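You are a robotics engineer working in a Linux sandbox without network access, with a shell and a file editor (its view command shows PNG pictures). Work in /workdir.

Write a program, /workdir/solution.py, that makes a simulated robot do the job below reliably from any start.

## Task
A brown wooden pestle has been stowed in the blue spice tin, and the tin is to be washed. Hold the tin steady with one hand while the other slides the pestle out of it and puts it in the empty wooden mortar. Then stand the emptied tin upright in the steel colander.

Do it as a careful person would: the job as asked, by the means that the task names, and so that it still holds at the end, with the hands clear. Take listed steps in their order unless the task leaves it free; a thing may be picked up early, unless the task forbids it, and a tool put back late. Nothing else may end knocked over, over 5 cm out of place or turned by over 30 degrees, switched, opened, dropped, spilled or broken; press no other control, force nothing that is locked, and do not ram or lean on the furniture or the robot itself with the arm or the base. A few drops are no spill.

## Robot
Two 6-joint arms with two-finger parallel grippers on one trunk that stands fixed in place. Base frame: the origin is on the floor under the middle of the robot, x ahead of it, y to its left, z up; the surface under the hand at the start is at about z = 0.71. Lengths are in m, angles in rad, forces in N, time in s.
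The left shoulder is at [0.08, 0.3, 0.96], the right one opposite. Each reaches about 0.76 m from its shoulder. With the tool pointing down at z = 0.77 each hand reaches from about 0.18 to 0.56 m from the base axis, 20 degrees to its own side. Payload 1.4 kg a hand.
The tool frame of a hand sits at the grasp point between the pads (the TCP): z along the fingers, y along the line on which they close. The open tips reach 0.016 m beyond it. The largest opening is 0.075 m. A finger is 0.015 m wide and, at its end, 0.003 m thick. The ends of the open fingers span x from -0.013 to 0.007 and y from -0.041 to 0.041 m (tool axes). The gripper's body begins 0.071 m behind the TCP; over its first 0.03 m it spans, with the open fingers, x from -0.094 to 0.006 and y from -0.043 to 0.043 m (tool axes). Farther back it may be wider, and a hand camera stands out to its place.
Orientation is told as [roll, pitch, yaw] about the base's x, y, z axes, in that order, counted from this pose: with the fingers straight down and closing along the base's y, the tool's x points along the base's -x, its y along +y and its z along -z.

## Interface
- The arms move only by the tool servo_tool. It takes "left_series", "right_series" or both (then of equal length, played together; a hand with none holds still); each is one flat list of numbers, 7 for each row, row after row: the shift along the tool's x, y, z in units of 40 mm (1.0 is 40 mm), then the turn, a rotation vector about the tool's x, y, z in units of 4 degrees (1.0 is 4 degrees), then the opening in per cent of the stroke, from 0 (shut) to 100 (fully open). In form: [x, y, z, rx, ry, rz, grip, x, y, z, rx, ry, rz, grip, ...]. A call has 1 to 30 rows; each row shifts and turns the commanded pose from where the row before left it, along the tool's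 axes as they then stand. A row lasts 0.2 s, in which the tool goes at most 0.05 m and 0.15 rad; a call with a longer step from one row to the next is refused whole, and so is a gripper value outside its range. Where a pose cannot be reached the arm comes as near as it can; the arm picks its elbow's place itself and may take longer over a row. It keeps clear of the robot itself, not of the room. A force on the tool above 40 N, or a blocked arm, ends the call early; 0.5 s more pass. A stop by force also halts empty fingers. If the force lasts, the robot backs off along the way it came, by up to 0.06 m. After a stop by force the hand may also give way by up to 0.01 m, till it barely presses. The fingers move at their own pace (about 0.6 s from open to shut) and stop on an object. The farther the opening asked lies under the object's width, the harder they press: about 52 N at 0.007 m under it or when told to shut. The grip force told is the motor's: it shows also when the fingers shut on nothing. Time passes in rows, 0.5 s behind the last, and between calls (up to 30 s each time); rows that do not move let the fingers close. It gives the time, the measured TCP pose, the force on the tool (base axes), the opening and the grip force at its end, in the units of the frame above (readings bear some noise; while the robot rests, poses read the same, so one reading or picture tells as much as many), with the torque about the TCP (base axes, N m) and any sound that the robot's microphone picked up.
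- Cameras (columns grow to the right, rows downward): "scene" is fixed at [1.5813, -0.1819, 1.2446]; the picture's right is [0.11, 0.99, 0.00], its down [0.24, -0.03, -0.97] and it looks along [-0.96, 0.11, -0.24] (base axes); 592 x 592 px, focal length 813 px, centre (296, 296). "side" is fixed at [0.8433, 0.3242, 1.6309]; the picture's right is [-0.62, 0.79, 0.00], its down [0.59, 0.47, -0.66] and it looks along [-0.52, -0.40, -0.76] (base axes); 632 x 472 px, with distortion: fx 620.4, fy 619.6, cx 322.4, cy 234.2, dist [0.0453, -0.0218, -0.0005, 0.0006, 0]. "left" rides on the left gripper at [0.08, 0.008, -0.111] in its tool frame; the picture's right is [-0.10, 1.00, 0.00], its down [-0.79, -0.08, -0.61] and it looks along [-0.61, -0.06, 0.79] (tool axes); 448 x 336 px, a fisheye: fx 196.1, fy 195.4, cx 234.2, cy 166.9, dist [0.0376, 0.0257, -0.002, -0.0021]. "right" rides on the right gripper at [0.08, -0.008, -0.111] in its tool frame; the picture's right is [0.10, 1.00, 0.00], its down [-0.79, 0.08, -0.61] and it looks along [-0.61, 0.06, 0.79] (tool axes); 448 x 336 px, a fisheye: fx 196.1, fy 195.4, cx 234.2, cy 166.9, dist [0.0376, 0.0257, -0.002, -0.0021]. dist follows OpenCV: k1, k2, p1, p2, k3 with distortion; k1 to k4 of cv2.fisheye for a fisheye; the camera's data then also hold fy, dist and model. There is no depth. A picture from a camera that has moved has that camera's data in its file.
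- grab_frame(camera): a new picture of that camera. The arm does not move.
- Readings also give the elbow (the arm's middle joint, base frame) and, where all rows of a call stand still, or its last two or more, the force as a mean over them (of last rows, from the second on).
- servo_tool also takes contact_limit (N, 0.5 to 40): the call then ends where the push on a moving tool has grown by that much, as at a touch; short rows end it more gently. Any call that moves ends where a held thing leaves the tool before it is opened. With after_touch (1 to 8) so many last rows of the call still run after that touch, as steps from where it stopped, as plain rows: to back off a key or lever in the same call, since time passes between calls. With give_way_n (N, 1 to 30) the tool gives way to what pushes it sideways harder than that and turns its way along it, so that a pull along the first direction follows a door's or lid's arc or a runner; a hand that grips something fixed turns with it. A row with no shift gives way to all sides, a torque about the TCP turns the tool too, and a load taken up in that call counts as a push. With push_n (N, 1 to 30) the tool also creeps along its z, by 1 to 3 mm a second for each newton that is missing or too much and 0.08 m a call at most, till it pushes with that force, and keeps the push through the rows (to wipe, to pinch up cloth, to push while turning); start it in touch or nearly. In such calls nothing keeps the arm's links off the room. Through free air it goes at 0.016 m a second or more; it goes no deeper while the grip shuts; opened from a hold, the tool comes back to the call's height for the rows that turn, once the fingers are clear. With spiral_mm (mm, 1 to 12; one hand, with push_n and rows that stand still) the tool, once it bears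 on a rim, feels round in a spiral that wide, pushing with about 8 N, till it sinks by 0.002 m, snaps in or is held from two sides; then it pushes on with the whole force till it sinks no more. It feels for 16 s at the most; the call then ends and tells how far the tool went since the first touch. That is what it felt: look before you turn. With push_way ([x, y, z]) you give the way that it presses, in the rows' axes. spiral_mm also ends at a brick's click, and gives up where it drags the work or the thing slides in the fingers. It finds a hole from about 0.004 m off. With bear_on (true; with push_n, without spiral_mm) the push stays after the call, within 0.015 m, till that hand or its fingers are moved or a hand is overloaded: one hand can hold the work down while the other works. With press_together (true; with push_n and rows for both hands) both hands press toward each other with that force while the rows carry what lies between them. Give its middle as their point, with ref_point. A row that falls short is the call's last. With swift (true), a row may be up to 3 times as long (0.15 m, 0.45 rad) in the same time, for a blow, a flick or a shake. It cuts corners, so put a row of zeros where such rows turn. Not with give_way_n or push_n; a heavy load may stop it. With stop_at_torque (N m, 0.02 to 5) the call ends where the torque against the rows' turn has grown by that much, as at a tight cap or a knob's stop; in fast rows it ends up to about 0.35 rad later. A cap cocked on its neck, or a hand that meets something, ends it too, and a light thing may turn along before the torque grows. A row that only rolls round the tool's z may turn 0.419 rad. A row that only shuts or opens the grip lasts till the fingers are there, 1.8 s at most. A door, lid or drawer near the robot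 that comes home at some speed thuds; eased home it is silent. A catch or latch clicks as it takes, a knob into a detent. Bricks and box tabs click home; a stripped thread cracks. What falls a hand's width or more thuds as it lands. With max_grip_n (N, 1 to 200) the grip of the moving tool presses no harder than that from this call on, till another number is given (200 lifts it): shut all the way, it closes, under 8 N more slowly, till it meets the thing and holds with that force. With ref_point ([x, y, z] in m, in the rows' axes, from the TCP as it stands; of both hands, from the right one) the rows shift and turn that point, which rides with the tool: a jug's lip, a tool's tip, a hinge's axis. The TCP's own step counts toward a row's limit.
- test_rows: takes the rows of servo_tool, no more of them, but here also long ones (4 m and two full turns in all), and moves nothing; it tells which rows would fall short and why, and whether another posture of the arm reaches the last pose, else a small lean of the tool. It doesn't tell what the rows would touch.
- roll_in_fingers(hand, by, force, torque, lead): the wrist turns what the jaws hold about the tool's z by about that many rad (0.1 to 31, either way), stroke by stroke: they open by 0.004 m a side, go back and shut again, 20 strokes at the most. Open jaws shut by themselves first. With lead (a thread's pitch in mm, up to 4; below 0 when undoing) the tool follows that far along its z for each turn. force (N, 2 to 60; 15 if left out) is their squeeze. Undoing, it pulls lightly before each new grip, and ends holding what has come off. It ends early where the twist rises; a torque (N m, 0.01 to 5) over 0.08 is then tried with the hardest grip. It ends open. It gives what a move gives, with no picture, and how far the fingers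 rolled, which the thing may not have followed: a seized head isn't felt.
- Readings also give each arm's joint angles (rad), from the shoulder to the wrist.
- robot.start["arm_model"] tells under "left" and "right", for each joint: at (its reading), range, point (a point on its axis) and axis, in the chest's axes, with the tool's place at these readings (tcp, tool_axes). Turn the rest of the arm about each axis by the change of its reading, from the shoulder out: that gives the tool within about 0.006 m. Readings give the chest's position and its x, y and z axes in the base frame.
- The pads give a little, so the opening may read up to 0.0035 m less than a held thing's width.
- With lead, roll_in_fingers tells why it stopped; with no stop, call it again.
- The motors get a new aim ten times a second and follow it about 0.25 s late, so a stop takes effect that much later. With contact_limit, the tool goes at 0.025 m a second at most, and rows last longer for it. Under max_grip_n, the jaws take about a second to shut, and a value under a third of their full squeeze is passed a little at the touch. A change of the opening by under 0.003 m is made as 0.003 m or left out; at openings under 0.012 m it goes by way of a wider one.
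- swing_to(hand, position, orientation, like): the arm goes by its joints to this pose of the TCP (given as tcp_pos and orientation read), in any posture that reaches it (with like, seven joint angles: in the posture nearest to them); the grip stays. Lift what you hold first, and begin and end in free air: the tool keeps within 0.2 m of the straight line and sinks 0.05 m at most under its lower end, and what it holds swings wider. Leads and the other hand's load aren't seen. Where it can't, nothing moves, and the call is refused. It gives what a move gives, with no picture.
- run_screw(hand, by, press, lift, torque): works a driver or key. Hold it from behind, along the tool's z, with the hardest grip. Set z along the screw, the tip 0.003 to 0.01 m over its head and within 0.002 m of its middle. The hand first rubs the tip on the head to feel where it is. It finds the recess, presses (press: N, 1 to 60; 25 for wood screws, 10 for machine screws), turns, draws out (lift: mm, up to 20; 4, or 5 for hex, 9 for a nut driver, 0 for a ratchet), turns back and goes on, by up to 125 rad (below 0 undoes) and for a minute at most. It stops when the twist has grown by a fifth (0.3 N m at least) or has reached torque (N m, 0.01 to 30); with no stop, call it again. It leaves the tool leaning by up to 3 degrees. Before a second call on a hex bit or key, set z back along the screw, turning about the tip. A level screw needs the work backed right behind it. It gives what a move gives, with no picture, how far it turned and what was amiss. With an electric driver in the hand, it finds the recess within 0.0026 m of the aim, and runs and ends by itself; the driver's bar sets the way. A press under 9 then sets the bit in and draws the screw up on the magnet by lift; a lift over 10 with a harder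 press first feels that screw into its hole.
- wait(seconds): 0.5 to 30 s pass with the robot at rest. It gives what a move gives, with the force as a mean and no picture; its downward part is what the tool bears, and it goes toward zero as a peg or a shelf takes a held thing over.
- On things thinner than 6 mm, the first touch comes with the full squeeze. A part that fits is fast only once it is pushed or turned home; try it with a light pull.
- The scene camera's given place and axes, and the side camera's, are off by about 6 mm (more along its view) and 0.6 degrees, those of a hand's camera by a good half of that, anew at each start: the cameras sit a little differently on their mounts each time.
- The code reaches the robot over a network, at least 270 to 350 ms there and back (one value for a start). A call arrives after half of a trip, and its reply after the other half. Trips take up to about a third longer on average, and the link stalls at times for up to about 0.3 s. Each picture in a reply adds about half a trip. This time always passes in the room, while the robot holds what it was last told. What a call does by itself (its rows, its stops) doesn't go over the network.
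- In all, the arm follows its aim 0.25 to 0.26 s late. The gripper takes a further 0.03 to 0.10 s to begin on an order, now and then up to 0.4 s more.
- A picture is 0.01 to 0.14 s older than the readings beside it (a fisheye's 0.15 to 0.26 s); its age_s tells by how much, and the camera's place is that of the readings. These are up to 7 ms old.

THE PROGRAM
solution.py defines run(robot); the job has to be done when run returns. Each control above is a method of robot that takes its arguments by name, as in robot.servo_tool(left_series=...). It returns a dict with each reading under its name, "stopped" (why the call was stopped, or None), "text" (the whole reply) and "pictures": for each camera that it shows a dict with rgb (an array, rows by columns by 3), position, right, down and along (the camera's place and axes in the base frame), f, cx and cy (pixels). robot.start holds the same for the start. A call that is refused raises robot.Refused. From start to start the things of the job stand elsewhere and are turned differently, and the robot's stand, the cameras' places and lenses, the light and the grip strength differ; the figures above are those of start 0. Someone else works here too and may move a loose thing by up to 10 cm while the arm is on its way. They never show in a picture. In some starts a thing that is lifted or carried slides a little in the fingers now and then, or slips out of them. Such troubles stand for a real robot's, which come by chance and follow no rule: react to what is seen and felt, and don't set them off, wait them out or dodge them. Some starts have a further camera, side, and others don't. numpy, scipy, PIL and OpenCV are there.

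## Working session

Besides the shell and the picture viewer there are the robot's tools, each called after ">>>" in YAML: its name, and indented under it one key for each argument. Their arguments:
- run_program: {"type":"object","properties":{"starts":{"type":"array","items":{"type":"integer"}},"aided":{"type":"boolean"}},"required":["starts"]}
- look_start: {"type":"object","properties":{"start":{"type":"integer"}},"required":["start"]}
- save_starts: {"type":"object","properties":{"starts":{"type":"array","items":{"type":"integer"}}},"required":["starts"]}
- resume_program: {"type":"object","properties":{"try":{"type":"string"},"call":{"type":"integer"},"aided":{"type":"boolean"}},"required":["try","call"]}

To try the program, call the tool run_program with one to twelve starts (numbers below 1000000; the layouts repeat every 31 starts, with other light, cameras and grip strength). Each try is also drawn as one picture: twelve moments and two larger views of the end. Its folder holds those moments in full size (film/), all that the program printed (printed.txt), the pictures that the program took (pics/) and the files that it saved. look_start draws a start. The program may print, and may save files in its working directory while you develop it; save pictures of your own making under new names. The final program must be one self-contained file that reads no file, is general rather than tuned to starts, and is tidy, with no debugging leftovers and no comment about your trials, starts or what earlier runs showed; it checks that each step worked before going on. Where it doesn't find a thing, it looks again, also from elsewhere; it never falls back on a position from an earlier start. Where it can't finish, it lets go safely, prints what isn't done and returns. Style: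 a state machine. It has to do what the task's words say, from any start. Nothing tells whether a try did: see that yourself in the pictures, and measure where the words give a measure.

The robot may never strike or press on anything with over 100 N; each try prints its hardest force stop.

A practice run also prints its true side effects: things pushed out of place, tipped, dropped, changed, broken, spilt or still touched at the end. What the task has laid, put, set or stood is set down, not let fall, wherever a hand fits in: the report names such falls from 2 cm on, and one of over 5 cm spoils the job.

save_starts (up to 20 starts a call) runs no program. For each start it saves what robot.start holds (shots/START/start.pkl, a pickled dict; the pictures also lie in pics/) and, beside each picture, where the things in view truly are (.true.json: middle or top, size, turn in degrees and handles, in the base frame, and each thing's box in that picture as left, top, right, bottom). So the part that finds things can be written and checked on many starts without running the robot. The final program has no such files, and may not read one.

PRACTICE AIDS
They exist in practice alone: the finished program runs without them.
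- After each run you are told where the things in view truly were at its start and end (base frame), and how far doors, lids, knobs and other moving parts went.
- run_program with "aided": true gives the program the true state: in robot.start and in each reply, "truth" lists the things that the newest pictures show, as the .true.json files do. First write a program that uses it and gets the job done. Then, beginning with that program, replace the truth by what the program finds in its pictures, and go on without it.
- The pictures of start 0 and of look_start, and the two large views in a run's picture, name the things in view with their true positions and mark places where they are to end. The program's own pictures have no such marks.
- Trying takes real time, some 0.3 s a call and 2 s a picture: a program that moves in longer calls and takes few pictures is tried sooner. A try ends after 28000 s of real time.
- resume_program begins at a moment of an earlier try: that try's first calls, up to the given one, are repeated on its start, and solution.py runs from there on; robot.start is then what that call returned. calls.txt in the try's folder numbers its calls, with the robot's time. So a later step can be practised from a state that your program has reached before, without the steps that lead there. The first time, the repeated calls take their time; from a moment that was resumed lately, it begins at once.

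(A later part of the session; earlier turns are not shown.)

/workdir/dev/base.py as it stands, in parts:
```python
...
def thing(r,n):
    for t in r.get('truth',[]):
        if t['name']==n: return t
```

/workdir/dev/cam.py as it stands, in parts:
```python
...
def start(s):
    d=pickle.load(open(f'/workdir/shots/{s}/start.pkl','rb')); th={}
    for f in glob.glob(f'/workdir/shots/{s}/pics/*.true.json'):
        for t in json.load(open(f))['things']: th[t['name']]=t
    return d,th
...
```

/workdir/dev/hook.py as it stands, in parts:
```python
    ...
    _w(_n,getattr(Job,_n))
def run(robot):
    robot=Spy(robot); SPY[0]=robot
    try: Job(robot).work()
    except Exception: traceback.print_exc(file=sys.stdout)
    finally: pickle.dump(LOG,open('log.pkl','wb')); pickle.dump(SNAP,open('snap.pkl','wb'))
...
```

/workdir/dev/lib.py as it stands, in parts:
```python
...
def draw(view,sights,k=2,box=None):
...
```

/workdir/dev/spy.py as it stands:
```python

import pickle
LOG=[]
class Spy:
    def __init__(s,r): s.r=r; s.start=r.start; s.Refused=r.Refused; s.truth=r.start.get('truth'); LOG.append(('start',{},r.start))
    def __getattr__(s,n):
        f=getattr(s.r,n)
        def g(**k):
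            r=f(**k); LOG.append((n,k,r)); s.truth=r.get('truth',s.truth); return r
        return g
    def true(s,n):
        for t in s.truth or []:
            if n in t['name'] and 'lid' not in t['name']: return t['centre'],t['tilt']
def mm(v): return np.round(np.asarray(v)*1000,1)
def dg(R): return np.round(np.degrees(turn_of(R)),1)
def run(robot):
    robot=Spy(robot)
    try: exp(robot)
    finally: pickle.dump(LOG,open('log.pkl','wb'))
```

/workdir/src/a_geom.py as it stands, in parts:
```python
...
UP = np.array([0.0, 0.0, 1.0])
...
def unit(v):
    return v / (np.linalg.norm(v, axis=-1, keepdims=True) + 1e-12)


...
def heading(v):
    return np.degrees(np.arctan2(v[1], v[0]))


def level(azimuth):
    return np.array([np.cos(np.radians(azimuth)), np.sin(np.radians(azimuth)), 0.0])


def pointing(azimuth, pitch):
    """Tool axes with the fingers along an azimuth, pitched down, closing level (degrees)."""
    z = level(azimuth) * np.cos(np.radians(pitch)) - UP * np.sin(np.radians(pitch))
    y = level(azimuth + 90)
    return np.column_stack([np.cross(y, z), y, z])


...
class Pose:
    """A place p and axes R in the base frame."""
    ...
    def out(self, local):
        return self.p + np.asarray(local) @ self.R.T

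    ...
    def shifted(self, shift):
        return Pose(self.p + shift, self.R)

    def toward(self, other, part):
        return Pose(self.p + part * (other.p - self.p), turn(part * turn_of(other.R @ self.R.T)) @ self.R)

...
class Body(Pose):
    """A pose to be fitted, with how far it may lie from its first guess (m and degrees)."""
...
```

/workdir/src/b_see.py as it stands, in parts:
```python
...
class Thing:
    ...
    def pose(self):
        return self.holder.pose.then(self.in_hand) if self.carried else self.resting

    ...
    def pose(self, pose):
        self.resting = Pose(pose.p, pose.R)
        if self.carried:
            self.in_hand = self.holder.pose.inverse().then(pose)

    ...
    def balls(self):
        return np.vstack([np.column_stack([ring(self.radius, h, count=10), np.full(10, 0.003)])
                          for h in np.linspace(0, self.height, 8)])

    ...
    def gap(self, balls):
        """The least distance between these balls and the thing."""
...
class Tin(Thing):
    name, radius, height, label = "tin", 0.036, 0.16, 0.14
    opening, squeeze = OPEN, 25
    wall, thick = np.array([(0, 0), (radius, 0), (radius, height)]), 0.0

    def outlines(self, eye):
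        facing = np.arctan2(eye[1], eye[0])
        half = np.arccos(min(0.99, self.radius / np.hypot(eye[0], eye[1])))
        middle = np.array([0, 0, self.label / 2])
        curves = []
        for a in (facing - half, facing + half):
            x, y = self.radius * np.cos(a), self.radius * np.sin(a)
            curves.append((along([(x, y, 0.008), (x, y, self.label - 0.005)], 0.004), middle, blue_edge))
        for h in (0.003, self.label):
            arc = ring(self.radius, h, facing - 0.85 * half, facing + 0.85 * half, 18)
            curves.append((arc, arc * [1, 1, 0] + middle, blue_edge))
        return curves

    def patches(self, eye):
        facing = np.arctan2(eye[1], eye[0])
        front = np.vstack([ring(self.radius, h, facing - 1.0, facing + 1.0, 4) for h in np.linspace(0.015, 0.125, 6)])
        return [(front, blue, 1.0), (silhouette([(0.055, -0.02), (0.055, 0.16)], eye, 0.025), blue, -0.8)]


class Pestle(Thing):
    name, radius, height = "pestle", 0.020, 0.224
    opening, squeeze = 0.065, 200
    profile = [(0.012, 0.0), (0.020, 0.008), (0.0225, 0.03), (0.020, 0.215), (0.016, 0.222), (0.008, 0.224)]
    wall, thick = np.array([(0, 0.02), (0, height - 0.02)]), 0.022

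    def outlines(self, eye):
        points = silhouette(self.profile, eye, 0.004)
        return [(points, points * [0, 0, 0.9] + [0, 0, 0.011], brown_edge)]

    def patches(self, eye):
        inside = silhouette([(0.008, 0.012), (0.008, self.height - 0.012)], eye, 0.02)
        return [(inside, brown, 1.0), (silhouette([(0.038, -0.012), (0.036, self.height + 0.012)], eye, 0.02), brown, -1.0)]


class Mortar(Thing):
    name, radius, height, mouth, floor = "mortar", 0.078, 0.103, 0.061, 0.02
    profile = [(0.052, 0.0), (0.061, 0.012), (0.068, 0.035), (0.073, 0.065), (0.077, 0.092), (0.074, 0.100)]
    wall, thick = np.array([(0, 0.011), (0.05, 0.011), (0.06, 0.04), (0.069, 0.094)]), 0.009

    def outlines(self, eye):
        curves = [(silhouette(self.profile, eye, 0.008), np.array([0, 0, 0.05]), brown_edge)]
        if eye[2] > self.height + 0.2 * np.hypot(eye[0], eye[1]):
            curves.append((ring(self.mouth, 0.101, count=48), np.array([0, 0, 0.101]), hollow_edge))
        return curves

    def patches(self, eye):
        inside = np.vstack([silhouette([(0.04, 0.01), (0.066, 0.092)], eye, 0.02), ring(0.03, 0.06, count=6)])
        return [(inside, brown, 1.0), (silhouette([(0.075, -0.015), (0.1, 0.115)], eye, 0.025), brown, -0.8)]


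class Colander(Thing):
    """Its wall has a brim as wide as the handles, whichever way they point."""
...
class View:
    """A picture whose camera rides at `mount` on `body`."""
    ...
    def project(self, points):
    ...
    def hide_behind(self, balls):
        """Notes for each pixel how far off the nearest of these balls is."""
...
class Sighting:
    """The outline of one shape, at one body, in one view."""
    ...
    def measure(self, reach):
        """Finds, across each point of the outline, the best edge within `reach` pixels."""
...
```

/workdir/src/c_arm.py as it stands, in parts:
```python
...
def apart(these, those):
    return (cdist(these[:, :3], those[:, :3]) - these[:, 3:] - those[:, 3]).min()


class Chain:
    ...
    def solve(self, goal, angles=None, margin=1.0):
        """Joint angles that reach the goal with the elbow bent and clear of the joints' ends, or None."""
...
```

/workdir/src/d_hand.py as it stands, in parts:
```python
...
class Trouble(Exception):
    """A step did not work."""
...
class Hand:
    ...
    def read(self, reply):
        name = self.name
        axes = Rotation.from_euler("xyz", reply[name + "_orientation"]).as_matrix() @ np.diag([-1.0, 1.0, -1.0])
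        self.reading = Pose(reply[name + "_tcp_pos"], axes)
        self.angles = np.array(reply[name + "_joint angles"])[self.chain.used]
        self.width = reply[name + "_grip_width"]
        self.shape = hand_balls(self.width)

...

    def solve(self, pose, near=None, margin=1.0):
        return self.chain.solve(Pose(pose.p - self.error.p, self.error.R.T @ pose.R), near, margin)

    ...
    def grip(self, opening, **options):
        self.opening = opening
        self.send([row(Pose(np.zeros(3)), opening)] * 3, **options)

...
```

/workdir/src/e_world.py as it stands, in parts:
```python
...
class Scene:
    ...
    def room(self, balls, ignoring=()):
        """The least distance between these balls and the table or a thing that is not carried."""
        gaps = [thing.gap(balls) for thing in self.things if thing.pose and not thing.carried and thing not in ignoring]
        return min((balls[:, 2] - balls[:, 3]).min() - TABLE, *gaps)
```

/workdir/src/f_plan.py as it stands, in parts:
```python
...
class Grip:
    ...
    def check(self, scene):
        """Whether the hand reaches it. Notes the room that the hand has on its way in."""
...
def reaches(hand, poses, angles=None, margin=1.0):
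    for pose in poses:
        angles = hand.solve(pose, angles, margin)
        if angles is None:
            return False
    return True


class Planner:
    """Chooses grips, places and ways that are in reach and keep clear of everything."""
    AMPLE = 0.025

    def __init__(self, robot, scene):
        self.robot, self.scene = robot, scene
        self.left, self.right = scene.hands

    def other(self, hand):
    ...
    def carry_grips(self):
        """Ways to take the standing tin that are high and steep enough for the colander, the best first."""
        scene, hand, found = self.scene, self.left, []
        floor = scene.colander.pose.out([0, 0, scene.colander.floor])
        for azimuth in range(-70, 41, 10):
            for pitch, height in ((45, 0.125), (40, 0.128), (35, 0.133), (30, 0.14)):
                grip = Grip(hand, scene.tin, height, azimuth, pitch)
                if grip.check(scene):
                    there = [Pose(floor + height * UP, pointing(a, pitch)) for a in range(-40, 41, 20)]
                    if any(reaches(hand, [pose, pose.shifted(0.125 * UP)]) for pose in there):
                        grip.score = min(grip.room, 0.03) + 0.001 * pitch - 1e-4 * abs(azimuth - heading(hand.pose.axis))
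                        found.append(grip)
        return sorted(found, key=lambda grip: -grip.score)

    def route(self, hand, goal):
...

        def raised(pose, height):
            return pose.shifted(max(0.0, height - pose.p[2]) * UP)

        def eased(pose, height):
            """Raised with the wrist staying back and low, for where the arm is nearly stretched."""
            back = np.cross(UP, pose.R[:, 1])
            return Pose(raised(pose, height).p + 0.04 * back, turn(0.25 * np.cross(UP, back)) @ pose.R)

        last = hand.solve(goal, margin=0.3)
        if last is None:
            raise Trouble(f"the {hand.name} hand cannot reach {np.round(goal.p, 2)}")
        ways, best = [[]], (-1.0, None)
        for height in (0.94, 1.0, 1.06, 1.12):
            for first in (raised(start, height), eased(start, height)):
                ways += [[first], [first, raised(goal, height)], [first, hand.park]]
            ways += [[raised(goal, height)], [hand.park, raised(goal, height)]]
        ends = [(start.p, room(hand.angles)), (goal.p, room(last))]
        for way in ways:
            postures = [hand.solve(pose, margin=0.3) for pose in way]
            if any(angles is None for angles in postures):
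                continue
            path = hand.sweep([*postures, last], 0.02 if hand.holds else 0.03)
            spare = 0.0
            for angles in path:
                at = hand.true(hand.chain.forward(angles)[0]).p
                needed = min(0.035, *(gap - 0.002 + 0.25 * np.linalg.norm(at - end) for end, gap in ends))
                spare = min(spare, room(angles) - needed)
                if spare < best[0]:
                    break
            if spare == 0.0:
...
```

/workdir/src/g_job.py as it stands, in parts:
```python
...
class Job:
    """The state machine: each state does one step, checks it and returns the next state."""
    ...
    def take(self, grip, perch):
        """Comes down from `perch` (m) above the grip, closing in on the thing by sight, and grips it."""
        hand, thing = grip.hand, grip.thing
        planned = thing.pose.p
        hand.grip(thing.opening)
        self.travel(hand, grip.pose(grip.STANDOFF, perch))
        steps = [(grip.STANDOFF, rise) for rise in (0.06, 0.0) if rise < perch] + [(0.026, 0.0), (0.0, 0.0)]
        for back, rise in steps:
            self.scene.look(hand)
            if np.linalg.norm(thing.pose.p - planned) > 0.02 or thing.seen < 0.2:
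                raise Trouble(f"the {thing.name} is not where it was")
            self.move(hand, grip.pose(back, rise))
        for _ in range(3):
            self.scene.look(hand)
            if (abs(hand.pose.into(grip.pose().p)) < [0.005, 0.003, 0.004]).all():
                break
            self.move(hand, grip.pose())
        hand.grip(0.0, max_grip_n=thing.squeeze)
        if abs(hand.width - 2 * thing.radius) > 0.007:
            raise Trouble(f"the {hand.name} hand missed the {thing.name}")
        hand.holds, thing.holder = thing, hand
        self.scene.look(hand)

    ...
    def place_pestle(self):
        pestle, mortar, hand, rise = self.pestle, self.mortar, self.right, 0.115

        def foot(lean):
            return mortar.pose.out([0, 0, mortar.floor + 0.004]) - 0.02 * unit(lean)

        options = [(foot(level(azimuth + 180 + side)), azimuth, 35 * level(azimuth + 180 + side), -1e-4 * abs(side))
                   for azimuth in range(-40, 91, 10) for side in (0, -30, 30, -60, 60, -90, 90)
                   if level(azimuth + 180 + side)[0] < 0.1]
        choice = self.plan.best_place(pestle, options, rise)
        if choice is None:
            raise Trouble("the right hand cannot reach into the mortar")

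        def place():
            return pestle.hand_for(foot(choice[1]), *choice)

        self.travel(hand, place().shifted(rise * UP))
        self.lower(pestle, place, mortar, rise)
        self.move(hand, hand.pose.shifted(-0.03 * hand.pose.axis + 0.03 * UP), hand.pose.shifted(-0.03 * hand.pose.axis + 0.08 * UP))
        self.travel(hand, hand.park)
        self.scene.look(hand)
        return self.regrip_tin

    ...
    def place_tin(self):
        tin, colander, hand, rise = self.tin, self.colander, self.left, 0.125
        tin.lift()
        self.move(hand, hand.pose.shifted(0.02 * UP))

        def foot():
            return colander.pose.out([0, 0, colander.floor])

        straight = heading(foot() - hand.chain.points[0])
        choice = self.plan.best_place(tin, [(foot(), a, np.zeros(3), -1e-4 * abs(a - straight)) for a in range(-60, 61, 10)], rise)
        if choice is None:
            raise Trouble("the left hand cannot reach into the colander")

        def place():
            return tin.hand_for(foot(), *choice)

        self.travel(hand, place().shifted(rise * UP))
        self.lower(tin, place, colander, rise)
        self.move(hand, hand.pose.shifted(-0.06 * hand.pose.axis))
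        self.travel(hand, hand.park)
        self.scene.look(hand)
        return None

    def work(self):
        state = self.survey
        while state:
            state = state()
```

>>> run_program:
  starts: [0]
  aided: true

```text
start 0: the program ran to its end; ended at 91 s after 241 calls; force stops 0; side effects: none; picture: runs/007_start0/film.png
truly, at the start (base frame, m): anise tin middle [0.54, -0.045, 0.79], turned -90.0 degrees; wooden pestle middle [0.54, -0.045, 0.826], turned -90.0 degrees; wooden mortar middle [0.514, -0.242, 0.761], turned 46.0 degrees; colander middle [0.443, 0.179, 0.772], turned -178.0 degrees; tin lid middle [0.42, -0.445, 0.72], turned -90.0 degrees; jar lid middle [0.765, -0.287, 0.785], turned -20.0 degrees; bottle cap middle [0.774, -0.387, 0.902], turned -90.0 degrees; sugar jar middle [0.764, -0.287, 0.746], turned -20.0 degrees; jar lid middle [0.769, -0.198, 0.785], turned -80.0 degrees; fish sauce bottle middle [0.774, -0.387, 0.81], turned -90.0 degrees; salt jar middle [0.769, -0.197, 0.746], turned -80.0 degrees; wind guard middle [0.45, -0.715, 0.809], turned -90.0 degrees; clay pot middle [0.445, -0.735, 0.844], turned -115.0 degrees
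truly, at the end (base frame, m): anise tin middle [0.54, -0.045, 0.79], turned -90.0 degrees; wooden pestle middle [0.54, -0.045, 0.826], turned -90.0 degrees; wooden mortar middle [0.514, -0.242, 0.761], turned 46.0 degrees; colander middle [0.443, 0.179, 0.772], turned -178.0 degrees; tin lid middle [0.42, -0.445, 0.72], turned -90.0 degrees; jar lid middle [0.765, -0.287, 0.785], turned -20.0 degrees; bottle cap middle [0.774, -0.387, 0.902], turned -90.0 degrees; sugar jar middle [0.764, -0.287, 0.746], turned -20.0 degrees; jar lid middle [0.769, -0.198, 0.785], turned -80.0 degrees; fish sauce bottle middle [0.774, -0.387, 0.81], turned -90.0 degrees; salt jar middle [0.769, -0.197, 0.746], turned -80.0 degrees; wind guard middle [0.45, -0.715, 0.809], turned -90.0 degrees; clay pot middle [0.445, -0.735, 0.844], turned -115.0 degrees
-15 0.02 20  NO -21 ok -14 ok  -1 ok   5 ok   4 ok   4 ok   4 ok   4 ok   4 ok   4
-15 0.02 25  ok -11 ok  -6 ok   3 ok   6 ok   6 ok   5 ok   5 ok   4 ok   4 ok   4
-15 0.02 30  ok -15 ok   2 ok   9 ok   8 ok   7 ok   6 ok   5 ok   4 ok   3 ok   4
-15 0.02 35  ok -22 ok   3 ok  11 ok   9 ok   7 ok   6 ok   5 ok   4 ok   3 ok   4
-15 0.02 40  ok -25 ok   1 ok  13 ok  10 ok   8 ok   6 ok   5 ok   4 ok   3 ok   4
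-15 0.02 45  ok -23 ok   2 ok  13 ok  10 ok   8 ok   6 ok   5 ok   4 ok   3     - 
-15 0.02 50  ok -16 ok   6 ok  12 ok  11 ok   8 ok   6 ok   5 ok   4 ok   4     - 
-15 0.032 20  NO -31 ok -19 ok  -5 ok  -5 ok  -5 ok  -5 ok  -4 ok  -2 ok   2 ok   2
-15 0.032 25  NO -21 ok -13 ok  -2 ok  -3 ok  -4 ok  -4 ok  -3 ok  -1 ok   2 ok   2
-15 0.032 30  ok -11 ok  -6 ok   0 ok  -2 ok  -2 ok  -3 ok  -2 ok  -0 ok   2 ok   1
-15 0.032 35  ok -15 ok   2 ok   2 ok   0 ok  -1 ok  -1 ok  -1 ok  -0 ok   2 ok   1
-15 0.032 40  ok -22 ok   3 ok   3 ok   2 ok   0 ok  -0 ok  -1 ok   0 ok   2 ok   1
-15 0.032 45  ok -25 ok   1 ok   5 ok   3 ok   2 ok   0 ok  -0 ok   0 ok   1 ok   1
-15 0.032 50  ok -23 ok   2 ok   7 ok   4 ok   3 ok   1 ok  -0 ok   1 ok   1     - 
10 0.02 20  NO -21 NO -13 ok  -1 ok   5 ok   4 ok   5 ok   4     -      -      - 
10 0.02 25  NO -11 ok  -6 ok   4 ok   6 ok   6 ok   5 ok   5     -      -      - 
10 0.02 30  NO -21 ok   1 ok   9 ok   8 ok   7 ok   6 ok   5     -      -      - 
10 0.02 35  ok -29 ok  -4 ok  11 ok   9 ok   8 ok   6 ok   5     -      -      - 
10 0.02 40  NO -31 ok  -5 ok  13 ok  10 ok   8 ok   6 ok   5     -      -      - 
10 0.02 45  NO -27 ok  -3 ok  13 ok  11 ok   8 ok   6 ok   5     -      -      - 
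10 0.02 50  NO -19 ok   2 ok  13 ok  11 ok   8 ok   6 ok   5     -      -      - 
10 0.032 20  NO -30 NO -19 NO  -5 ok  -5 ok  -5 ok  -5 ok  -4 ok  -2     -      - 
10 0.032 25  NO -21 NO -13 ok  -2 ok  -3 ok  -4 ok  -4 ok  -3 ok  -1     -      - 
10 0.032 30  NO -12 ok  -6 ok   0 ok  -1 ok  -2 ok  -2 ok  -2     -      -      - 
10 0.032 35  NO -22 ok   0 ok   2 ok   0 ok  -1 ok  -1 ok  -1     -      -      - 
10 0.032 40  ok -29 ok  -4 ok   4 ok   2 ok   0 ok   0 ok  -0     -      -      - 
10 0.032 45  NO -31 ok  -5 ok   5 ok   3 ok   2 ok   0 ok  -0     -      -      - 
10 0.032 50  NO -27 ok  -3 ok   7 ok   4 ok   3 ok   1 ok   0     -      -      - 
right hand would fall short: row 1, 2 (row 1: joint 4 at its end (1 is at the shoulder); short by 0.079 m and 0.419 rad; another posture of the arm reaches the last pose)
```

```bash
cd /workdir/dev; sed -i 's/^def run(robot):/def run_exp(robot):/' spy.py; cat > b.sh <<'E'
#!/bin/bash
cd /workdir; cat src/[a-y]_*.py dev/spy.py dev/hook.py "$@" > solution.py
E
chmod +x b.sh; ./b.sh
```

```text
(no output)
```

>>> run_program:
  starts: [0]
  aided: true

```text
start 0: the program ran to its end; ended at 132 s after 103 calls; force stops 0; side effects: caddy is still touched; picture: runs/008_start0/film.png
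truly, at the start (base frame, m): anise tin middle [0.54, -0.045, 0.79], turned -90.0 degrees; wooden pestle middle [0.54, -0.045, 0.826], turned -90.0 degrees; wooden mortar middle [0.514, -0.242, 0.761], turned 46.0 degrees; colander middle [0.443, 0.179, 0.772], turned -178.0 degrees; tin lid middle [0.42, -0.445, 0.72], turned -90.0 degrees; jar lid middle [0.765, -0.287, 0.785], turned -20.0 degrees; bottle cap middle [0.774, -0.387, 0.902], turned -90.0 degrees; sugar jar middle [0.764, -0.287, 0.746], turned -20.0 degrees; jar lid middle [0.769, -0.198, 0.785], turned -80.0 degrees; fish sauce bottle middle [0.774, -0.387, 0.81], turned -90.0 degrees; salt jar middle [0.769, -0.197, 0.746], turned -80.0 degrees; wind guard middle [0.45, -0.715, 0.809], turned -90.0 degrees; clay pot middle [0.445, -0.735, 0.844], turned -115.0 degrees
truly, at the end (base frame, m): anise tin middle [0.539, -0.043, 0.81], turned -90.0 degrees; wooden pestle middle [0.485, -0.262, 0.819], turned -95.0 degrees; wooden mortar middle [0.514, -0.242, 0.761], turned 46.0 degrees; colander middle [0.443, 0.179, 0.772], turned -178.0 degrees; jar lid middle [0.769, -0.198, 0.785], turned -80.0 degrees; salt jar middle [0.769, -0.197, 0.746], turned -80.0 degrees; jar lid middle [0.765, -0.287, 0.785], turned -20.0 degrees; sugar jar middle [0.764, -0.287, 0.746], turned -20.0 degrees; tin lid middle [0.42, -0.445, 0.72], turned -90.0 degrees; bottle cap middle [0.774, -0.387, 0.902], turned -90.0 degrees; fish sauce bottle middle [0.774, -0.387, 0.81], turned -90.0 degrees
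 e[1, 4, 0] t0/0 | pes 0.40 e[-3, 3, -5] t46/49 | mor 0.61 e[3, 7, 1] | col 0.50 e[3, 3, -2] r[10, 9, -15][2.0, 0.2, 3.2]
STATE regrip_tin #79 cpu 16
  #81 l n5 at [ 0.491 -0.058  0.814] miss [-1.6 -0.1 -1.7] [ 0.4  0.2 -0.2] F [3.3, -3.5, -2.2] w 0.0749 
 take tin left h 0.125 az 20 pitch 45 room 44.1
  #83 l n19 at [ 0.506 -0.052  0.889] miss [3.2 0.7 2.4] [-0.7 -0.2  0.1] F [4.0, -5.5, 0.7] w 0.0749 
  #86 look tin 0.58 e[1, 4, 0] t0/0 | pes 0.47 e[-1, 5, -6] t46/49 | mor 0.61 e[3, 8, 1] | col 0.54 e[3, 4, -2] l[5, 12, -11][4.6, 2.2, -1.4]
  #87 l n2 at [ 0.506 -0.055  0.883] miss [-6.4 -1.3 -8. ] [ 1.1 -0.2 -0.6] F [-3.3, 3.6, 0.7] w 0.0749 
  #90 look tin 0.59 e[1, 4, 0] t0/0 | pes 0.46 e[0, 5, -6] t47/49 | mor 0.60 e[3, 8, 1] | col 0.53 e[3, 4, -2] l[5, 12, -10][4.6, 2.1, -1.3]
  #91 l n4 at [ 0.523 -0.047  0.855] miss [0.9 0.1 1.5] [-0.3 -0.1  0.2] F [1.8, -2.6, 1.5] w 0.0749 
  #94 look tin 0.60 e[1, 4, 0] t0/0 | pes 0.46 e[1, 6, -7] t47/49 | mor 0.58 e[3, 8, 1] | col 0.51 e[3, 4, -2] l[5, 13, -10][4.3, 2.3, -1.7]
  #95 l n3 at [ 0.539 -0.041  0.837] miss [0.8 0.3 0.6] [-0.1 -0.1  0.2] F [-1.1, 0.3, 1.1] w 0.0749 
  #98 look tin 0.57 e[1, 4, 0] t0/0 | pes 0.47 e[1, 6, -7] t48/49 | mor 0.55 e[3, 8, 1] | col 0.50 e[3, 4, -2] l[4, 13, -10][4.1, 2.3, -1.8]
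  #102 look tin 0.57 e[1, 4, 0] t0/0 | pes 0.45 e[1, 6, -7] t47/49 | mor 0.54 e[3, 8, 0] | col 0.51 e[3, 4, -2] l[4, 13, -10][4.1, 2.3, -1.9]
 took 0.0668 24.8
STATE place_tin #102 cpu 18
  #103 l n3 at [ 0.538 -0.038  0.856] miss [0.8 2.4 0.4] [-0.2  0.6  0.4] F [-9.7, 10.5, -3.2] w 0.0668 
 place (-20, array([0., 0., 0.]))
Traceback (most recent call last):
  File "solution.py", line 1180, in run
    try: Job(robot).work()
         ~~~~~~~~~~~~~~~^^
  File "solution.py", line 1115, in work
    state = state()
  File "solution.py", line 1175, in g
    print('STATE',n,'#%d'%(len(LOG)-1),'cpu %.0f'%time.process_time()); return f(self)
                                                                               ~^^^^^^
  File "solution.py", line 1105, in place_tin
    self.travel(hand, place().shifted(rise * UP))
    ~~~~~~~~~~~^^^^^^^^^^^^^^^^^^^^^^^^^^^^^^^^^^
  File "solution.py", line 981, in travel
    self.run_along(hand, self.plan.route(hand, goal))
                         ~~~~~~~~~~~~~~~^^^^^^^^^^^^
  File "solution.py", line 955, in route
    raise Trouble(f"the {hand.name} hand has no free way to {np.round(goal.p, 2)}")
<run_path>.Trouble: the left hand has no free way to [0.44 0.18 0.99]
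```

```bash
cd /workdir; head -64 runs/008_start0/printed.txt | cut -c1-210
```

```text
STATE survey #0 cpu 0
  #4 look tin 0.46 e[1, 5, 0] t0/0 | pes 0.72 e[1, 5, -5] t1/0 | mor 0.66 e[2, 6, 0] | col 0.65 e[2, 2, -2] l[4, 1, -8][-0.1, 1.6, -2.8] r[8, 8, -5][2.2, 1.3, 2.2]
STATE hold_tin #4 cpu 2
 take tin left h 0.09 az 20 pitch 14 room 18.4
  #7 l n24 at [ 0.49  -0.063  0.946] miss [-1.9 -3.4 -4. ] [ 0.3  0.3 -0.4] F [2.1, -5.1, 1.9] w 0.0749 
  #10 look tin 0.56 e[1, 4, 0] t0/0 | pes 0.60 e[2, 5, 0] t0/0 | mor 0.57 e[2, 7, 0] | col 0.52 e[3, 3, -2] l[14, 14, -5][4.5, 3.5, -0.2]
  #11 l n8 at [ 0.495 -0.052  0.872] miss [-0.7  5.2  5.7] [-0.6 -0.6  0.5] F [-1.2, 1.6, 1.6] w 0.0749 
  #14 look tin 0.60 e[1, 5, 0] t0/0 | pes 0.58 e[2, 7, 2] t2/0 | mor 0.56 e[2, 7, 1] | col 0.40 e[3, 3, -2] l[11, 13, -3][5.9, 2.7, -0.1]
  #15 l n7 at [ 0.49  -0.059  0.812] miss [ 1.6  0.2 -1.1] [ 0.1  0.2 -0.1] F [-2.2, 4.6, 1.0] w 0.0749 
  #18 look tin 0.59 e[2, 5, 0] t0/0 | pes 0.48 e[3, 7, 2] t2/0 | mor 0.60 e[2, 7, 1] | col 0.39 e[3, 4, -2] l[9, 11, -9][5.3, 2.1, 1.1]
  #19 l n3 at [ 0.516 -0.049  0.806] miss [0.4 0.2 2.3] [-0.3 -0.3  0.1] F [-0.3, 0.5, -0.4] w 0.0749 
  #22 look tin 0.56 e[1, 4, 0] t0/0 | pes 0.47 e[3, 7, 3] t2/0 | mor 0.59 e[3, 7, 1] | col 0.40 e[3, 4, -2] l[8, 11, -11][5.2, 2.6, 0.4]
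  #23 l n3 at [ 0.537 -0.041  0.801] miss [0.2 0.6 0.2] [0.4 0.3 0.3] F [-4.0, 4.2, 2.0] w 0.0749 
  #26 look tin 0.55 e[1, 5, 0] t0/0 | pes 0.51 e[3, 7, 4] t1/0 | mor 0.58 e[3, 7, 1] | col 0.42 e[3, 3, -2] l[7, 11, -11][5.2, 2.4, 0.3]
  #30 look tin 0.55 e[1, 5, 0] t0/0 | pes 0.50 e[2, 7, 5] t1/0 | mor 0.58 e[2, 7, 0] | col 0.41 e[3, 3, -2] l[7, 11, -12][5.3, 2.4, 0.3]
 took 0.0672 24.5
STATE grip_pestle #30 cpu 9
 take pestle right h 0.204 az 60 pitch 30 room 79.6
  #33 r n22 at [ 0.518 -0.081  0.989] miss [ 1.9  0.3 -0. ] [0.  0.3 0.4] F [-1.6, -0.7, 0.9] w 0.0651 
  #36 look tin 0.48 e[1, 5, 0] t0/0 | pes 0.54 e[1, 6, 3] t2/0 | mor 0.59 e[3, 7, 1] | col 0.46 e[3, 3, -2] r[7, 7, -5][-1.6, 1.6, 2.8]
  #37 r n5 at [ 0.522 -0.078  0.948] miss [-1.5 -0.4  1.2] [-0.2  0.  -0.5] F [-0.7, -0.3, 2.7] w 0.0651 
  #40 look tin 0.49 e[1, 5, 0] t0/0 | pes 0.58 e[0, 5, 2] t3/0 | mor 0.60 e[3, 7, 1] | col 0.45 e[3, 3, -2] r[6, 6, -4][-1.4, 1.5, 3.0]
  #41 r n3 at [ 0.529 -0.061  0.931] miss [3.3 2.1 0.5] [-0.5  0.3  0.1] F [-6.0, -2.0, 0.5] w 0.0651 
  #44 look tin 0.47 e[1, 5, 0] t0/0 | pes 0.59 e[0, 5, 1] t3/0 | mor 0.60 e[3, 7, 1] | col 0.45 e[3, 3, -2] r[7, 4, -4][-1.6, 1.3, 2.9]
  #45 r n3 at [ 0.543 -0.041  0.922] miss [-1.  -0.8  0.5] [ 0.5 -0.1  0.1] F [-6.6, -3.6, 0.2] w 0.0651 
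  #48 look tin 0.47 e[1, 5, 0] t0/0 | pes 0.59 e[0, 5, 1] t3/0 | mor 0.61 e[3, 7, 1] | col 0.49 e[3, 4, -2] r[6, 3, -5][-1.9, 1.1, 2.9]
  #52 look tin 0.48 e[1, 5, 0] t0/0 | pes 0.54 e[-1, 5, 1] t3/0 | mor 0.60 e[3, 7, 1] | col 0.49 e[3, 3, -2] r[6, 3, -6][-1.9, 1.1, 2.9]
 took 0.0413 52.4
STATE draw_pestle #52 cpu 13
  #53 r n19 at [ 0.535 -0.049  1.094] miss [18.   1.4  2.2] [-0.4  2.8  1.7] F [-6.2, -2.1, -6.5] w 0.0413 
  #56 look tin 0.42 e[1, 4, 0] t0/0 | pes 0.66 e[1, 6, 0] t1/1 ih[-5, -8, 205] | mor 0.58 e[2, 7, 1] | col 0.55 e[3, 4, -2] r[2, 1, -8][-1.9, 1.4, 1.8]
STATE place_pestle #56 cpu 13
 place (-10, array([-22.49756634, -26.81155551,   0.        ]))
  #57 r n28 at [ 0.449 -0.307  0.997] miss [14.8 -7.3  6.8] [1.4 1.7 1.2] F [-2.2, -1.2, 0.8] w 0.0413 
  #60 look tin 0.45 e[1, 5, 0] t0/0 | pes 0.67 e[-1, 4, -1] t35/35 ih[-1, -4, 206] | mor 0.53 e[3, 7, 1] | col 0.49 e[3, 3, -2] r[3, 1, -12][-0.3, 0.2, 1.8]
  #61 r n3 at [ 0.447 -0.31   1.016] miss [ 1.2 -0.2 -2.9] [-0.2 -0.2  0.1] F [1.5, -0.5, -3.1] w 0.0413 
  #64 look tin 0.46 e[1, 5, 0] t0/0 | pes 0.66 e[-2, 4, -1] t36/34 ih[-1, -3, 206] | mor 0.57 e[3, 7, 1] | col 0.49 e[3, 3, -2] r[3, 1, -12][-0.1, 0.1, 1.8]
  #65 r n6 at [ 0.456 -0.309  0.962] miss [-0.9  2.1  5.4] [0.2 0.4 0. ] F [0.7, -0.1, 0.7] w 0.0413 
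  #68 look tin 0.42 e[1, 5, 0] t0/0 | pes 0.59 e[-2, 5, -2] t34/33 ih[-1, -5, 206] | mor 0.53 e[2, 7, 1] | col 0.49 e[3, 3, -2] r[3, 2, -12][-0.3, -0.0, 1.6]
  #69 r n5 at [ 0.452 -0.307  0.92 ] miss [0.6 3.5 2.9] [-0.5  0.3 -0.2] F [0.9, 0.9, 1.4] w 0.0413 
  #72 look tin 0.45 e[1, 5, 0] t0/0 | pes 0.49 e[0, 5, -3] t35/34 ih[-4, -9, 204] | mor 0.49 e[3, 7, 1] | col 0.49 e[3, 3, -2] r[1, 7, -16][-0.4, 0.1, 1.6]
  #73 r n8 at [ 0.45  -0.305  0.898] miss [-9.7  9.1  3.5] [-1.8 -1.1  0.2] F [0.2, 0.8, -2.0] w 0.0413 stopped in row 8 (right hand): the force on the tool changed by as much as was asked; the commanded pose n
  #75 r n11 at [ 0.419 -0.306  0.983] miss [-3.3  0.9 -1.4] [-0.4 -0.8  0. ] F [0.2, 0.3, -3.1] w 0.0749 
  #76 r n13 at [ 0.302 -0.32   1.046] miss [-0.  -0.4  4.2] [-0.2  1.   0.2] F [-2.5, 1.2, -4.7] w 0.0749 
  #79 look tin 0.45 e[1, 4, 0] t0/0 | pes 0.40 e[-3, 3, -5] t46/49 | mor 0.61 e[3, 7, 1] | col 0.50 e[3, 3, -2] r[10, 9, -15][2.0, 0.2, 3.2]
STATE regrip_tin #79 cpu 16
  #81 l n5 at [ 0.491 -0.058  0.814] miss [-1.6 -0.1 -1.7] [ 0.4  0.2 -0.2] F [3.3, -3.5, -2.2] w 0.0749 
 take tin left h 0.125 az 20 pitch 45 room 44.1
  #83 l n19 at [ 0.506 -0.052  0.889] miss [3.2 0.7 2.4] [-0.7 -0.2  0.1] F [4.0, -5.5, 0.7] w 0.0749 
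  #86 look tin 0.58 e[1, 4, 0] t0/0 | pes 0.47 e[-1, 5, -6] t46/49 | mor 0.61 e[3, 8, 1] | col 0.54 e[3, 4, -2] l[5, 12, -11][4.6, 2.2, -1.4]
  #87 l n2 at [ 0.506 -0.055  0.883] miss [-6.4 -1.3 -8. ] [ 1.1 -0.2 -0.6] F [-3.3, 3.6, 0.7] w 0.0749 
  #90 look tin 0.59 e[1, 4, 0] t0/0 | pes 0.46 e[0, 5, -6] t47/49 | mor 0.60 e[3, 8, 1] | col 0.53 e[3, 4, -2] l[5, 12, -10][4.6, 2.1, -1.3]
  #91 l n4 at [ 0.523 -0.047  0.855] miss [0.9 0.1 1.5] [-0.3 -0.1  0.2] F [1.8, -2.6, 1.5] w 0.0749 
  #94 look tin 0.60 e[1, 4, 0] t0/0 | pes 0.46 e[1, 6, -7] t47/49 | mor 0.58 e[3, 8, 1] | col 0.51 e[3, 4, -2] l[5, 13, -10][4.3, 2.3, -1.7]
  #95 l n3 at [ 0.539 -0.041  0.837] miss [0.8 0.3 0.6] [-0.1 -0.1  0.2] F [-1.1, 0.3, 1.1] w 0.0749 
  #98 look tin 0.57 e[1, 4, 0] t0/0 | pes 0.47 e[1, 6, -7] t48/49 | mor 0.55 e[3, 8, 1] | col 0.50 e[3, 4, -2] l[4, 13, -10][4.1, 2.3, -1.8]
  #102 look tin 0.57 e[1, 4, 0] t0/0 | pes 0.45 e[1, 6, -7] t47/49 | mor 0.54 e[3, 8, 0] | col 0.51 e[3, 4, -2] l[4, 13, -10][4.1, 2.3, -1.9]
 took 0.0668 24.8
STATE place_tin #102 cpu 18
  #103 l n3 at [ 0.538 -0.038  0.856] miss [0.8 2.4 0.4] [-0.2  0.6  0.4] F [-9.7, 10.5, -3.2] w 0.0668 
 place (-20, array([0., 0., 0.]))
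Traceback (most recent call last):
  File "solution.py", line 1180, in run
    try: Job(robot).work()
```

View /workdir/runs/008_start0/film.png

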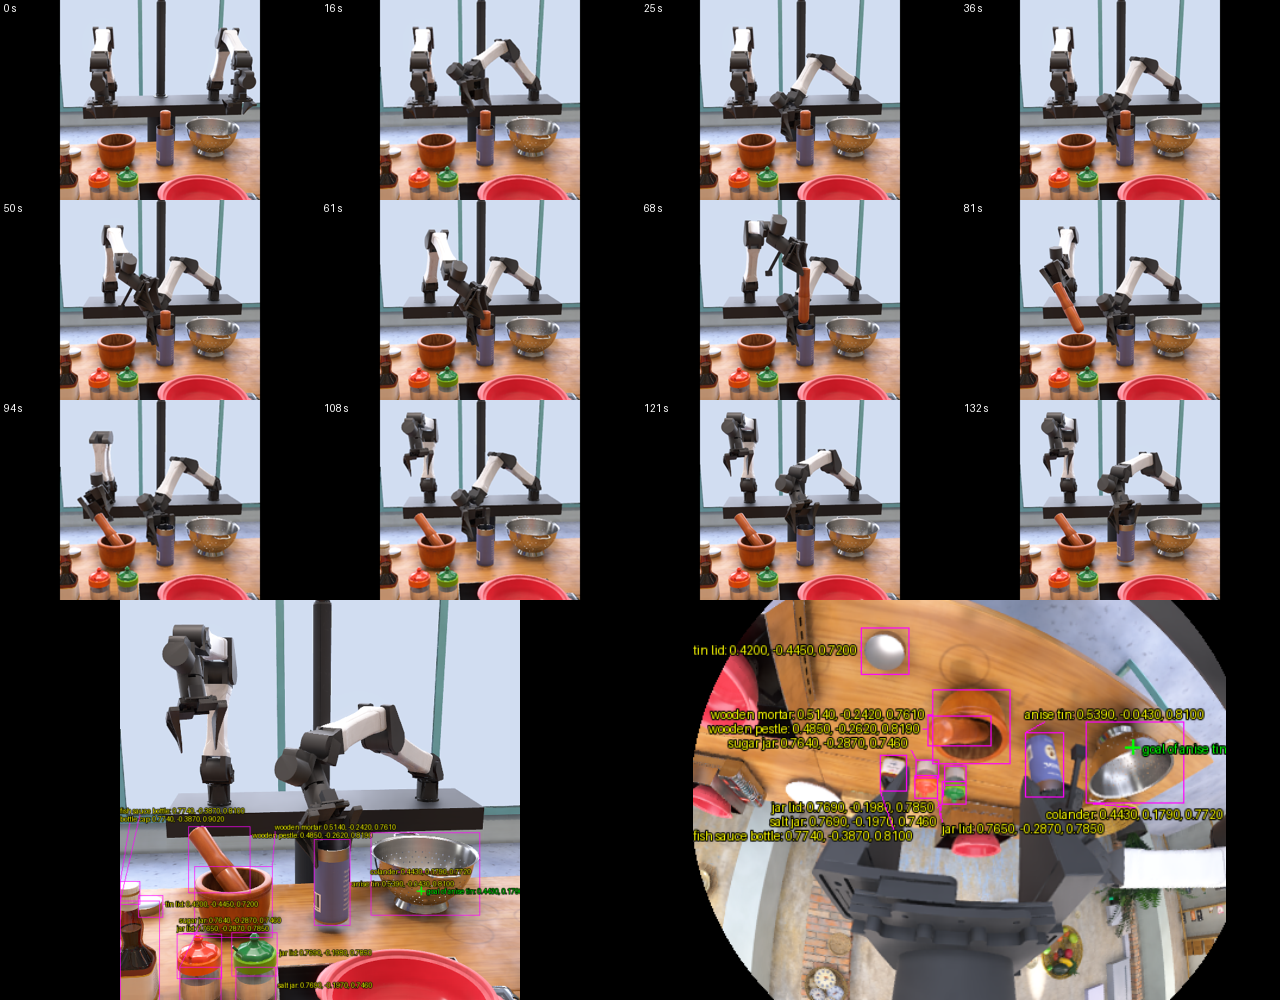

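```bash
cd /workdir/dev; cat > replay.py <<'E'
from lib import *
class End(BaseException): pass
class Replay:
    class Refused(Exception): pass
    def __init__(s,run):
        s.L=pickle.load(open(glob.glob('/workdir/runs/%s*/log.pkl'%run)[0],'rb')); s.start=s.L[0][2]; s.i=0; s.stop=10**9
    def __getattr__(s,n):
        def g(**k):
            if n=='test_rows' and (s.i+1>=len(s.L) or s.L[s.i+1][0]!=n): return {'text':'every row is in reach'}
            s.i+=1
            while s.i<len(s.L) and s.L[s.i][0]=='test_rows' and n!='test_rows': s.i+=1
            if s.i>=len(s.L) or s.i>s.stop: raise End()
            if s.L[s.i][0]!=n: print('replay differs at',s.i,s.L[s.i][0],n); raise End()
            return s.L[s.i][2]
        return g
def truth(L,i,name):
    for j in range(i,-1,-1):
        for x in L[j][2].get('truth') or []:
            if x['name']==name: return x
def snapviews(run,n):
    """views and sightings of the look that ended with call n, as fitted"""
    d=glob.glob('/workdir/runs/%s*/'%run)[0]; L=pickle.load(open(d+'log.pkl','rb')); S=[s for s in pickle.load(open(d+'snap.pkl','rb')) if s['n']==n+1][-1]
    V={}
    for j,c in enumerate(S['cams']):
        pic=L[n-len(S['cams'])+1+j][2]['pictures'][c]; b=S['bodies'][c]
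        V[c]=View(pic,Body(Pose(*S['after']['bodies'][c]),0,0),Pose(b[3],b[4])); V[c].hide_behind(S['balls'])
    T={};sights=[]
    for t in(Tin(),Pestle(),Mortar(),Colander()):
        if S['after']['things'][t.name] is None: continue
        t.pose=Pose(*S['after']['things'][t.name]); t.hidden=S['things'][t.name][2]; T[t.name]=t
        for v in V.values():
            s=Sighting(v,t,Body(t.pose,0,0)); s.measure(3); sights.append(s)
    return V,T,sights,L
E
cat > t1.py <<'E'
from replay import *
R=Replay('008'); 
for i in(72,73,74,75,76): x=truth(R.L,i,'wooden pestle'); print(i,x['centre'],x['tilt'])
print(R.L[73][2]['stopped']); print(x)
V,T,S,L=snapviews('008',56)
ims=[]
for c in('scene','side'):
    v=V[c]; p=v.project(T['pestle'].pose.out([0,0,.11])).astype(int); box=[max(0,p[0]-70),max(0,p[1]-95),p[0]+70,p[1]+95]
    ims+=[cv2.resize(i,(420,570)) for i in(draw(v,[],3,box),draw(v,S,3,box))]
cv2.imwrite('m1.png',np.vstack([np.hstack(ims),cv2.resize(np.hstack([draw(V['right'],[],2),draw(V['right'],S,2)]),(1680,630))]))
J=Job(R)
try: J.work()
except Trouble as e: print(e)
h=J.left; print(h.pose.p, J.tin.pose.p, J.scene.room(h.balls()), h.holds, J.tin.carried)
for z in(0.94,1.0,1.06): print(h.solve(h.pose.shifted((z-h.pose.p[2])*UP),margin=0.3))
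print([ (t.name,t.gap(h.balls())) for t in J.scene.things], apart(h.balls(),J.right.balls()))
E
python3 t1.py
```

```text
72 [0.492, -0.268, 0.847] 34
73 [0.497, -0.272, 0.832] 36
74 [0.485, -0.262, 0.819] 49
75 [0.485, -0.262, 0.819] 49
76 [0.485, -0.262, 0.819] 49
stopped in row 8 (right hand): the force on the tool changed by as much as was asked; the commanded pose now lies on the row's line, as far along as the tool got
{'name': 'wooden pestle', 'centre': [0.485, -0.262, 0.819], 'size': [0.046, 0.045, 0.224], 'yaw': -95.0, 'tilt': 49, 'foot_top_z': [0.722, 0.915]}
the left hand has no free way to [0.44 0.18 0.99]
[ 0.53813206 -0.03837379  0.85593542] [ 0.53956264 -0.03714791  0.72907531] 0.05176938081912509 <lib.Tin object at 0x7f04c2b3e710> True
None
None
None
[('tin', np.float64(-0.0028913032911570295)), ('pestle', np.float64(0.1431287365135409)), ('mortar', np.float64(0.09266247278038078)), ('colander', np.float64(0.05176938081912509))] 0.17258439189573468
```

View /workdir/dev/m1.png

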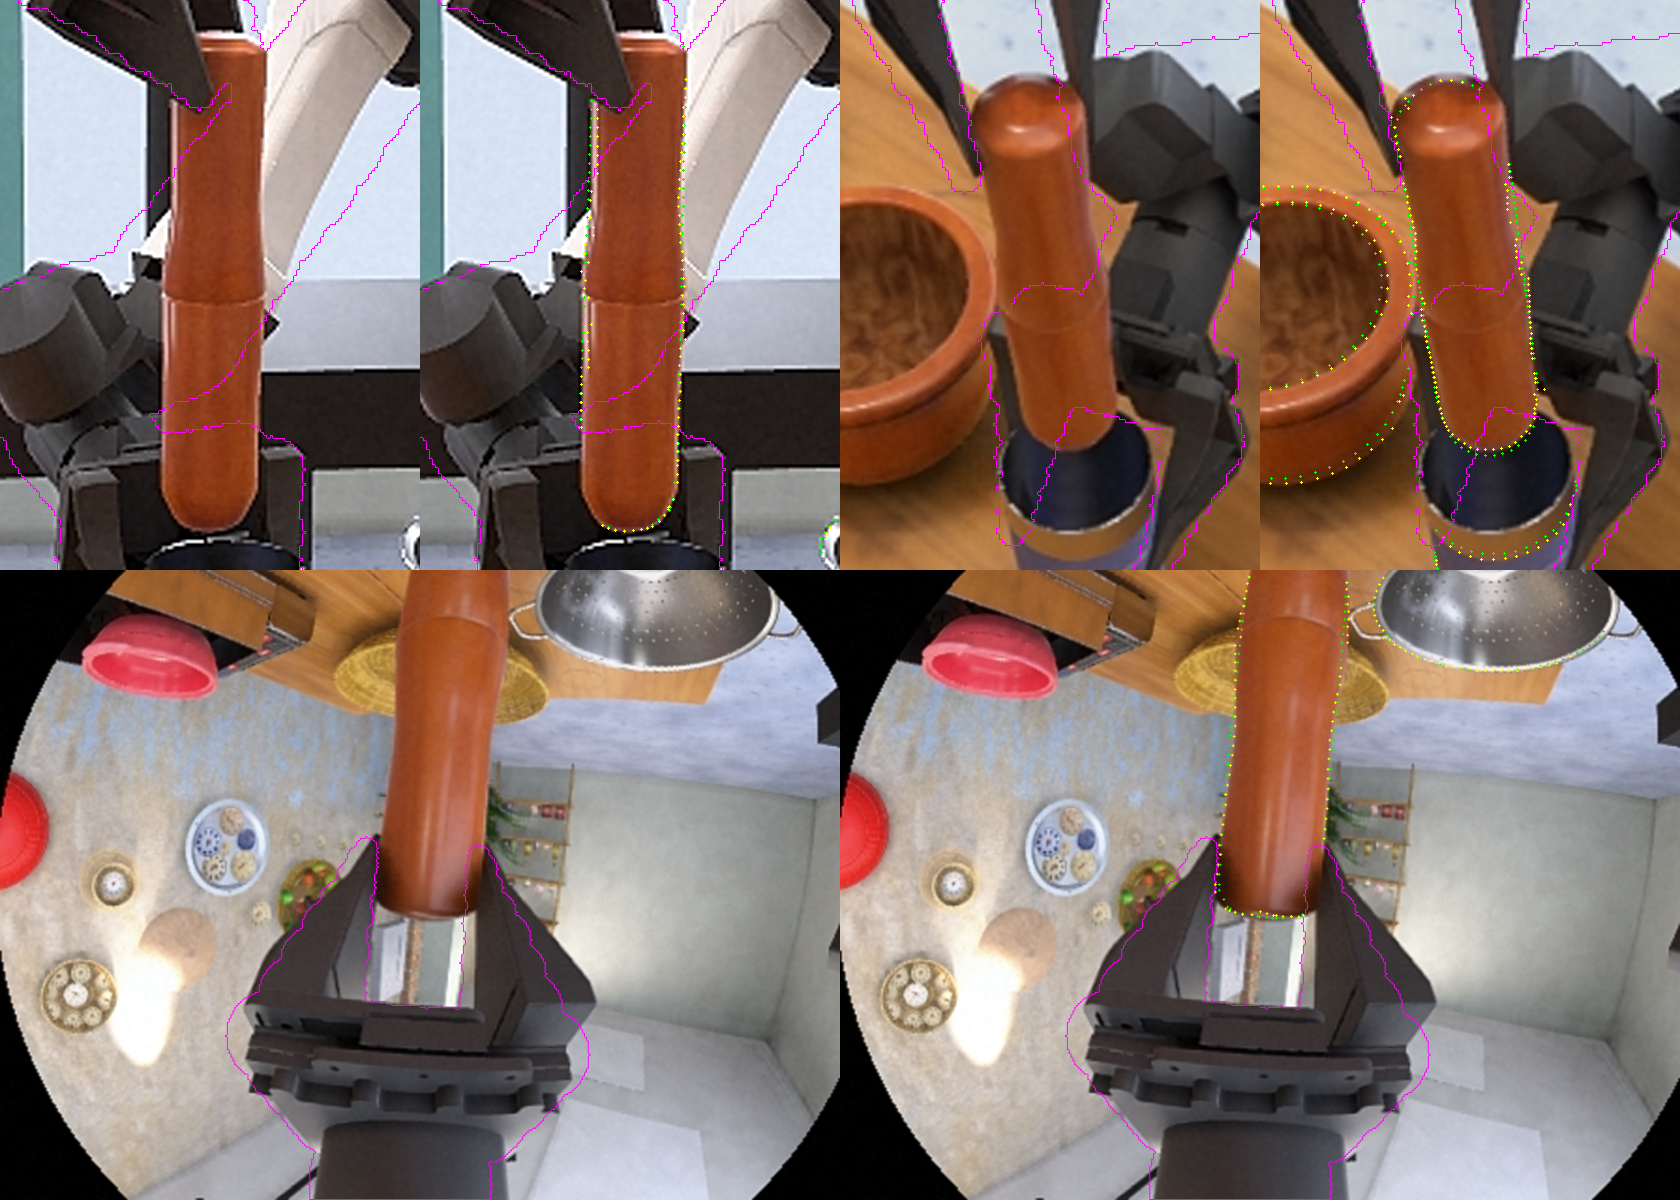

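```bash
cd /workdir; python3 - <<'E'
def sub(f,*pairs):
    s=open(f).read()
    for a,b in pairs:
        assert a in s,(f,a)
        s=s.replace(a,b)
    open(f,'w').write(s)
sub('src/b_see.py',
("[(0.012, 0.0), (0.020, 0.008), (0.0225, 0.03), (0.020, 0.215), (0.016, 0.222), (0.008, 0.224)]","[(0.009, 0.0), (0.017, 0.007), (0.0215, 0.02), (0.022, 0.1), (0.0203, 0.218), (0.014, 0.224)]"),
("0.103, 0.061, 0.02\n","0.103, 0.061, 0.027\n"),("OPEN, 25","OPEN, 20"),
("[(0, 0.011), (0.05, 0.011), (0.06, 0.04), (0.069, 0.094)]","[(0, 0.018), (0.05, 0.018), (0.062, 0.045), (0.069, 0.094)]"))
s=open('src/f_plan.py').read()
a=s.index("        def raised(pose, height)"); b=s.index("            path = hand.sweep")
s=s[:a]+'''        last = hand.solve(goal, margin=0.3)
        if last is None:
            raise Trouble(f"the {hand.name} hand cannot reach {np.round(goal.p, 2)}")
        ways, best, park = [[]], (-1.0, None), hand.solve(hand.park)
        for height in (0.94, 1.0, 1.06, 1.12):
            first, second = raised(hand, start, height), raised(hand, goal, height)
            ways += [[first], [second], [first, second], [first, park], [park, second]]
        ends = [(start.p, room(hand.angles)), (goal.p, room(last))]
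        for postures in ways:
            if any(angles is None for angles in postures):
                continue
'''+s[b:]
s=s.replace('''class Planner:''','''def raised(hand, pose, height):
    """Joint angles over the pose at that height; where that is too far, with the hand more in line with the arm."""
    above = pose.shifted(max(0.0, height - pose.p[2]) * UP)
    outward = hand.outward(pose.p)
    for ease in (0.0, 0.25, 0.5, 0.75, 1.0):
        angles = hand.solve(above.toward(Pose(above.p - 0.08 * level(outward), pointing(outward, 15)), ease), margin=0.5)
        if angles is not None:
            return angles
    return None


class Planner:''')
s=s.replace('''                if grip.check(scene):
                    there''','''                if grip.check(scene) and reaches(hand, [grip.pose(0.0, 0.03)], grip.angles):
                    there''').replace("abs(azimuth - heading(hand.pose.axis))","abs(azimuth - hand.outward(scene.tin.pose.p))")
open('src/f_plan.py','w').write(s)
sub('src/d_hand.py',("    def solve(self, pose",'''    def outward(self, point):
        """The heading from the shoulder to the point."""
        return heading(point - self.chain.points[0])

    def solve(self, pose'''))
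sub('src/g_job.py',("heading(foot() - hand.chain.points[0])","hand.outward(foot())"),("- 0.02 * unit(lean)","- 0.023 * unit(lean)"),("35 * level(","38 * level("),
("abs(hand.width - 2 * thing.radius) > 0.007","not -0.011 < hand.width - 2 * thing.radius < 0.006"))
E
dev/b.sh
```

```text
(no output)
```

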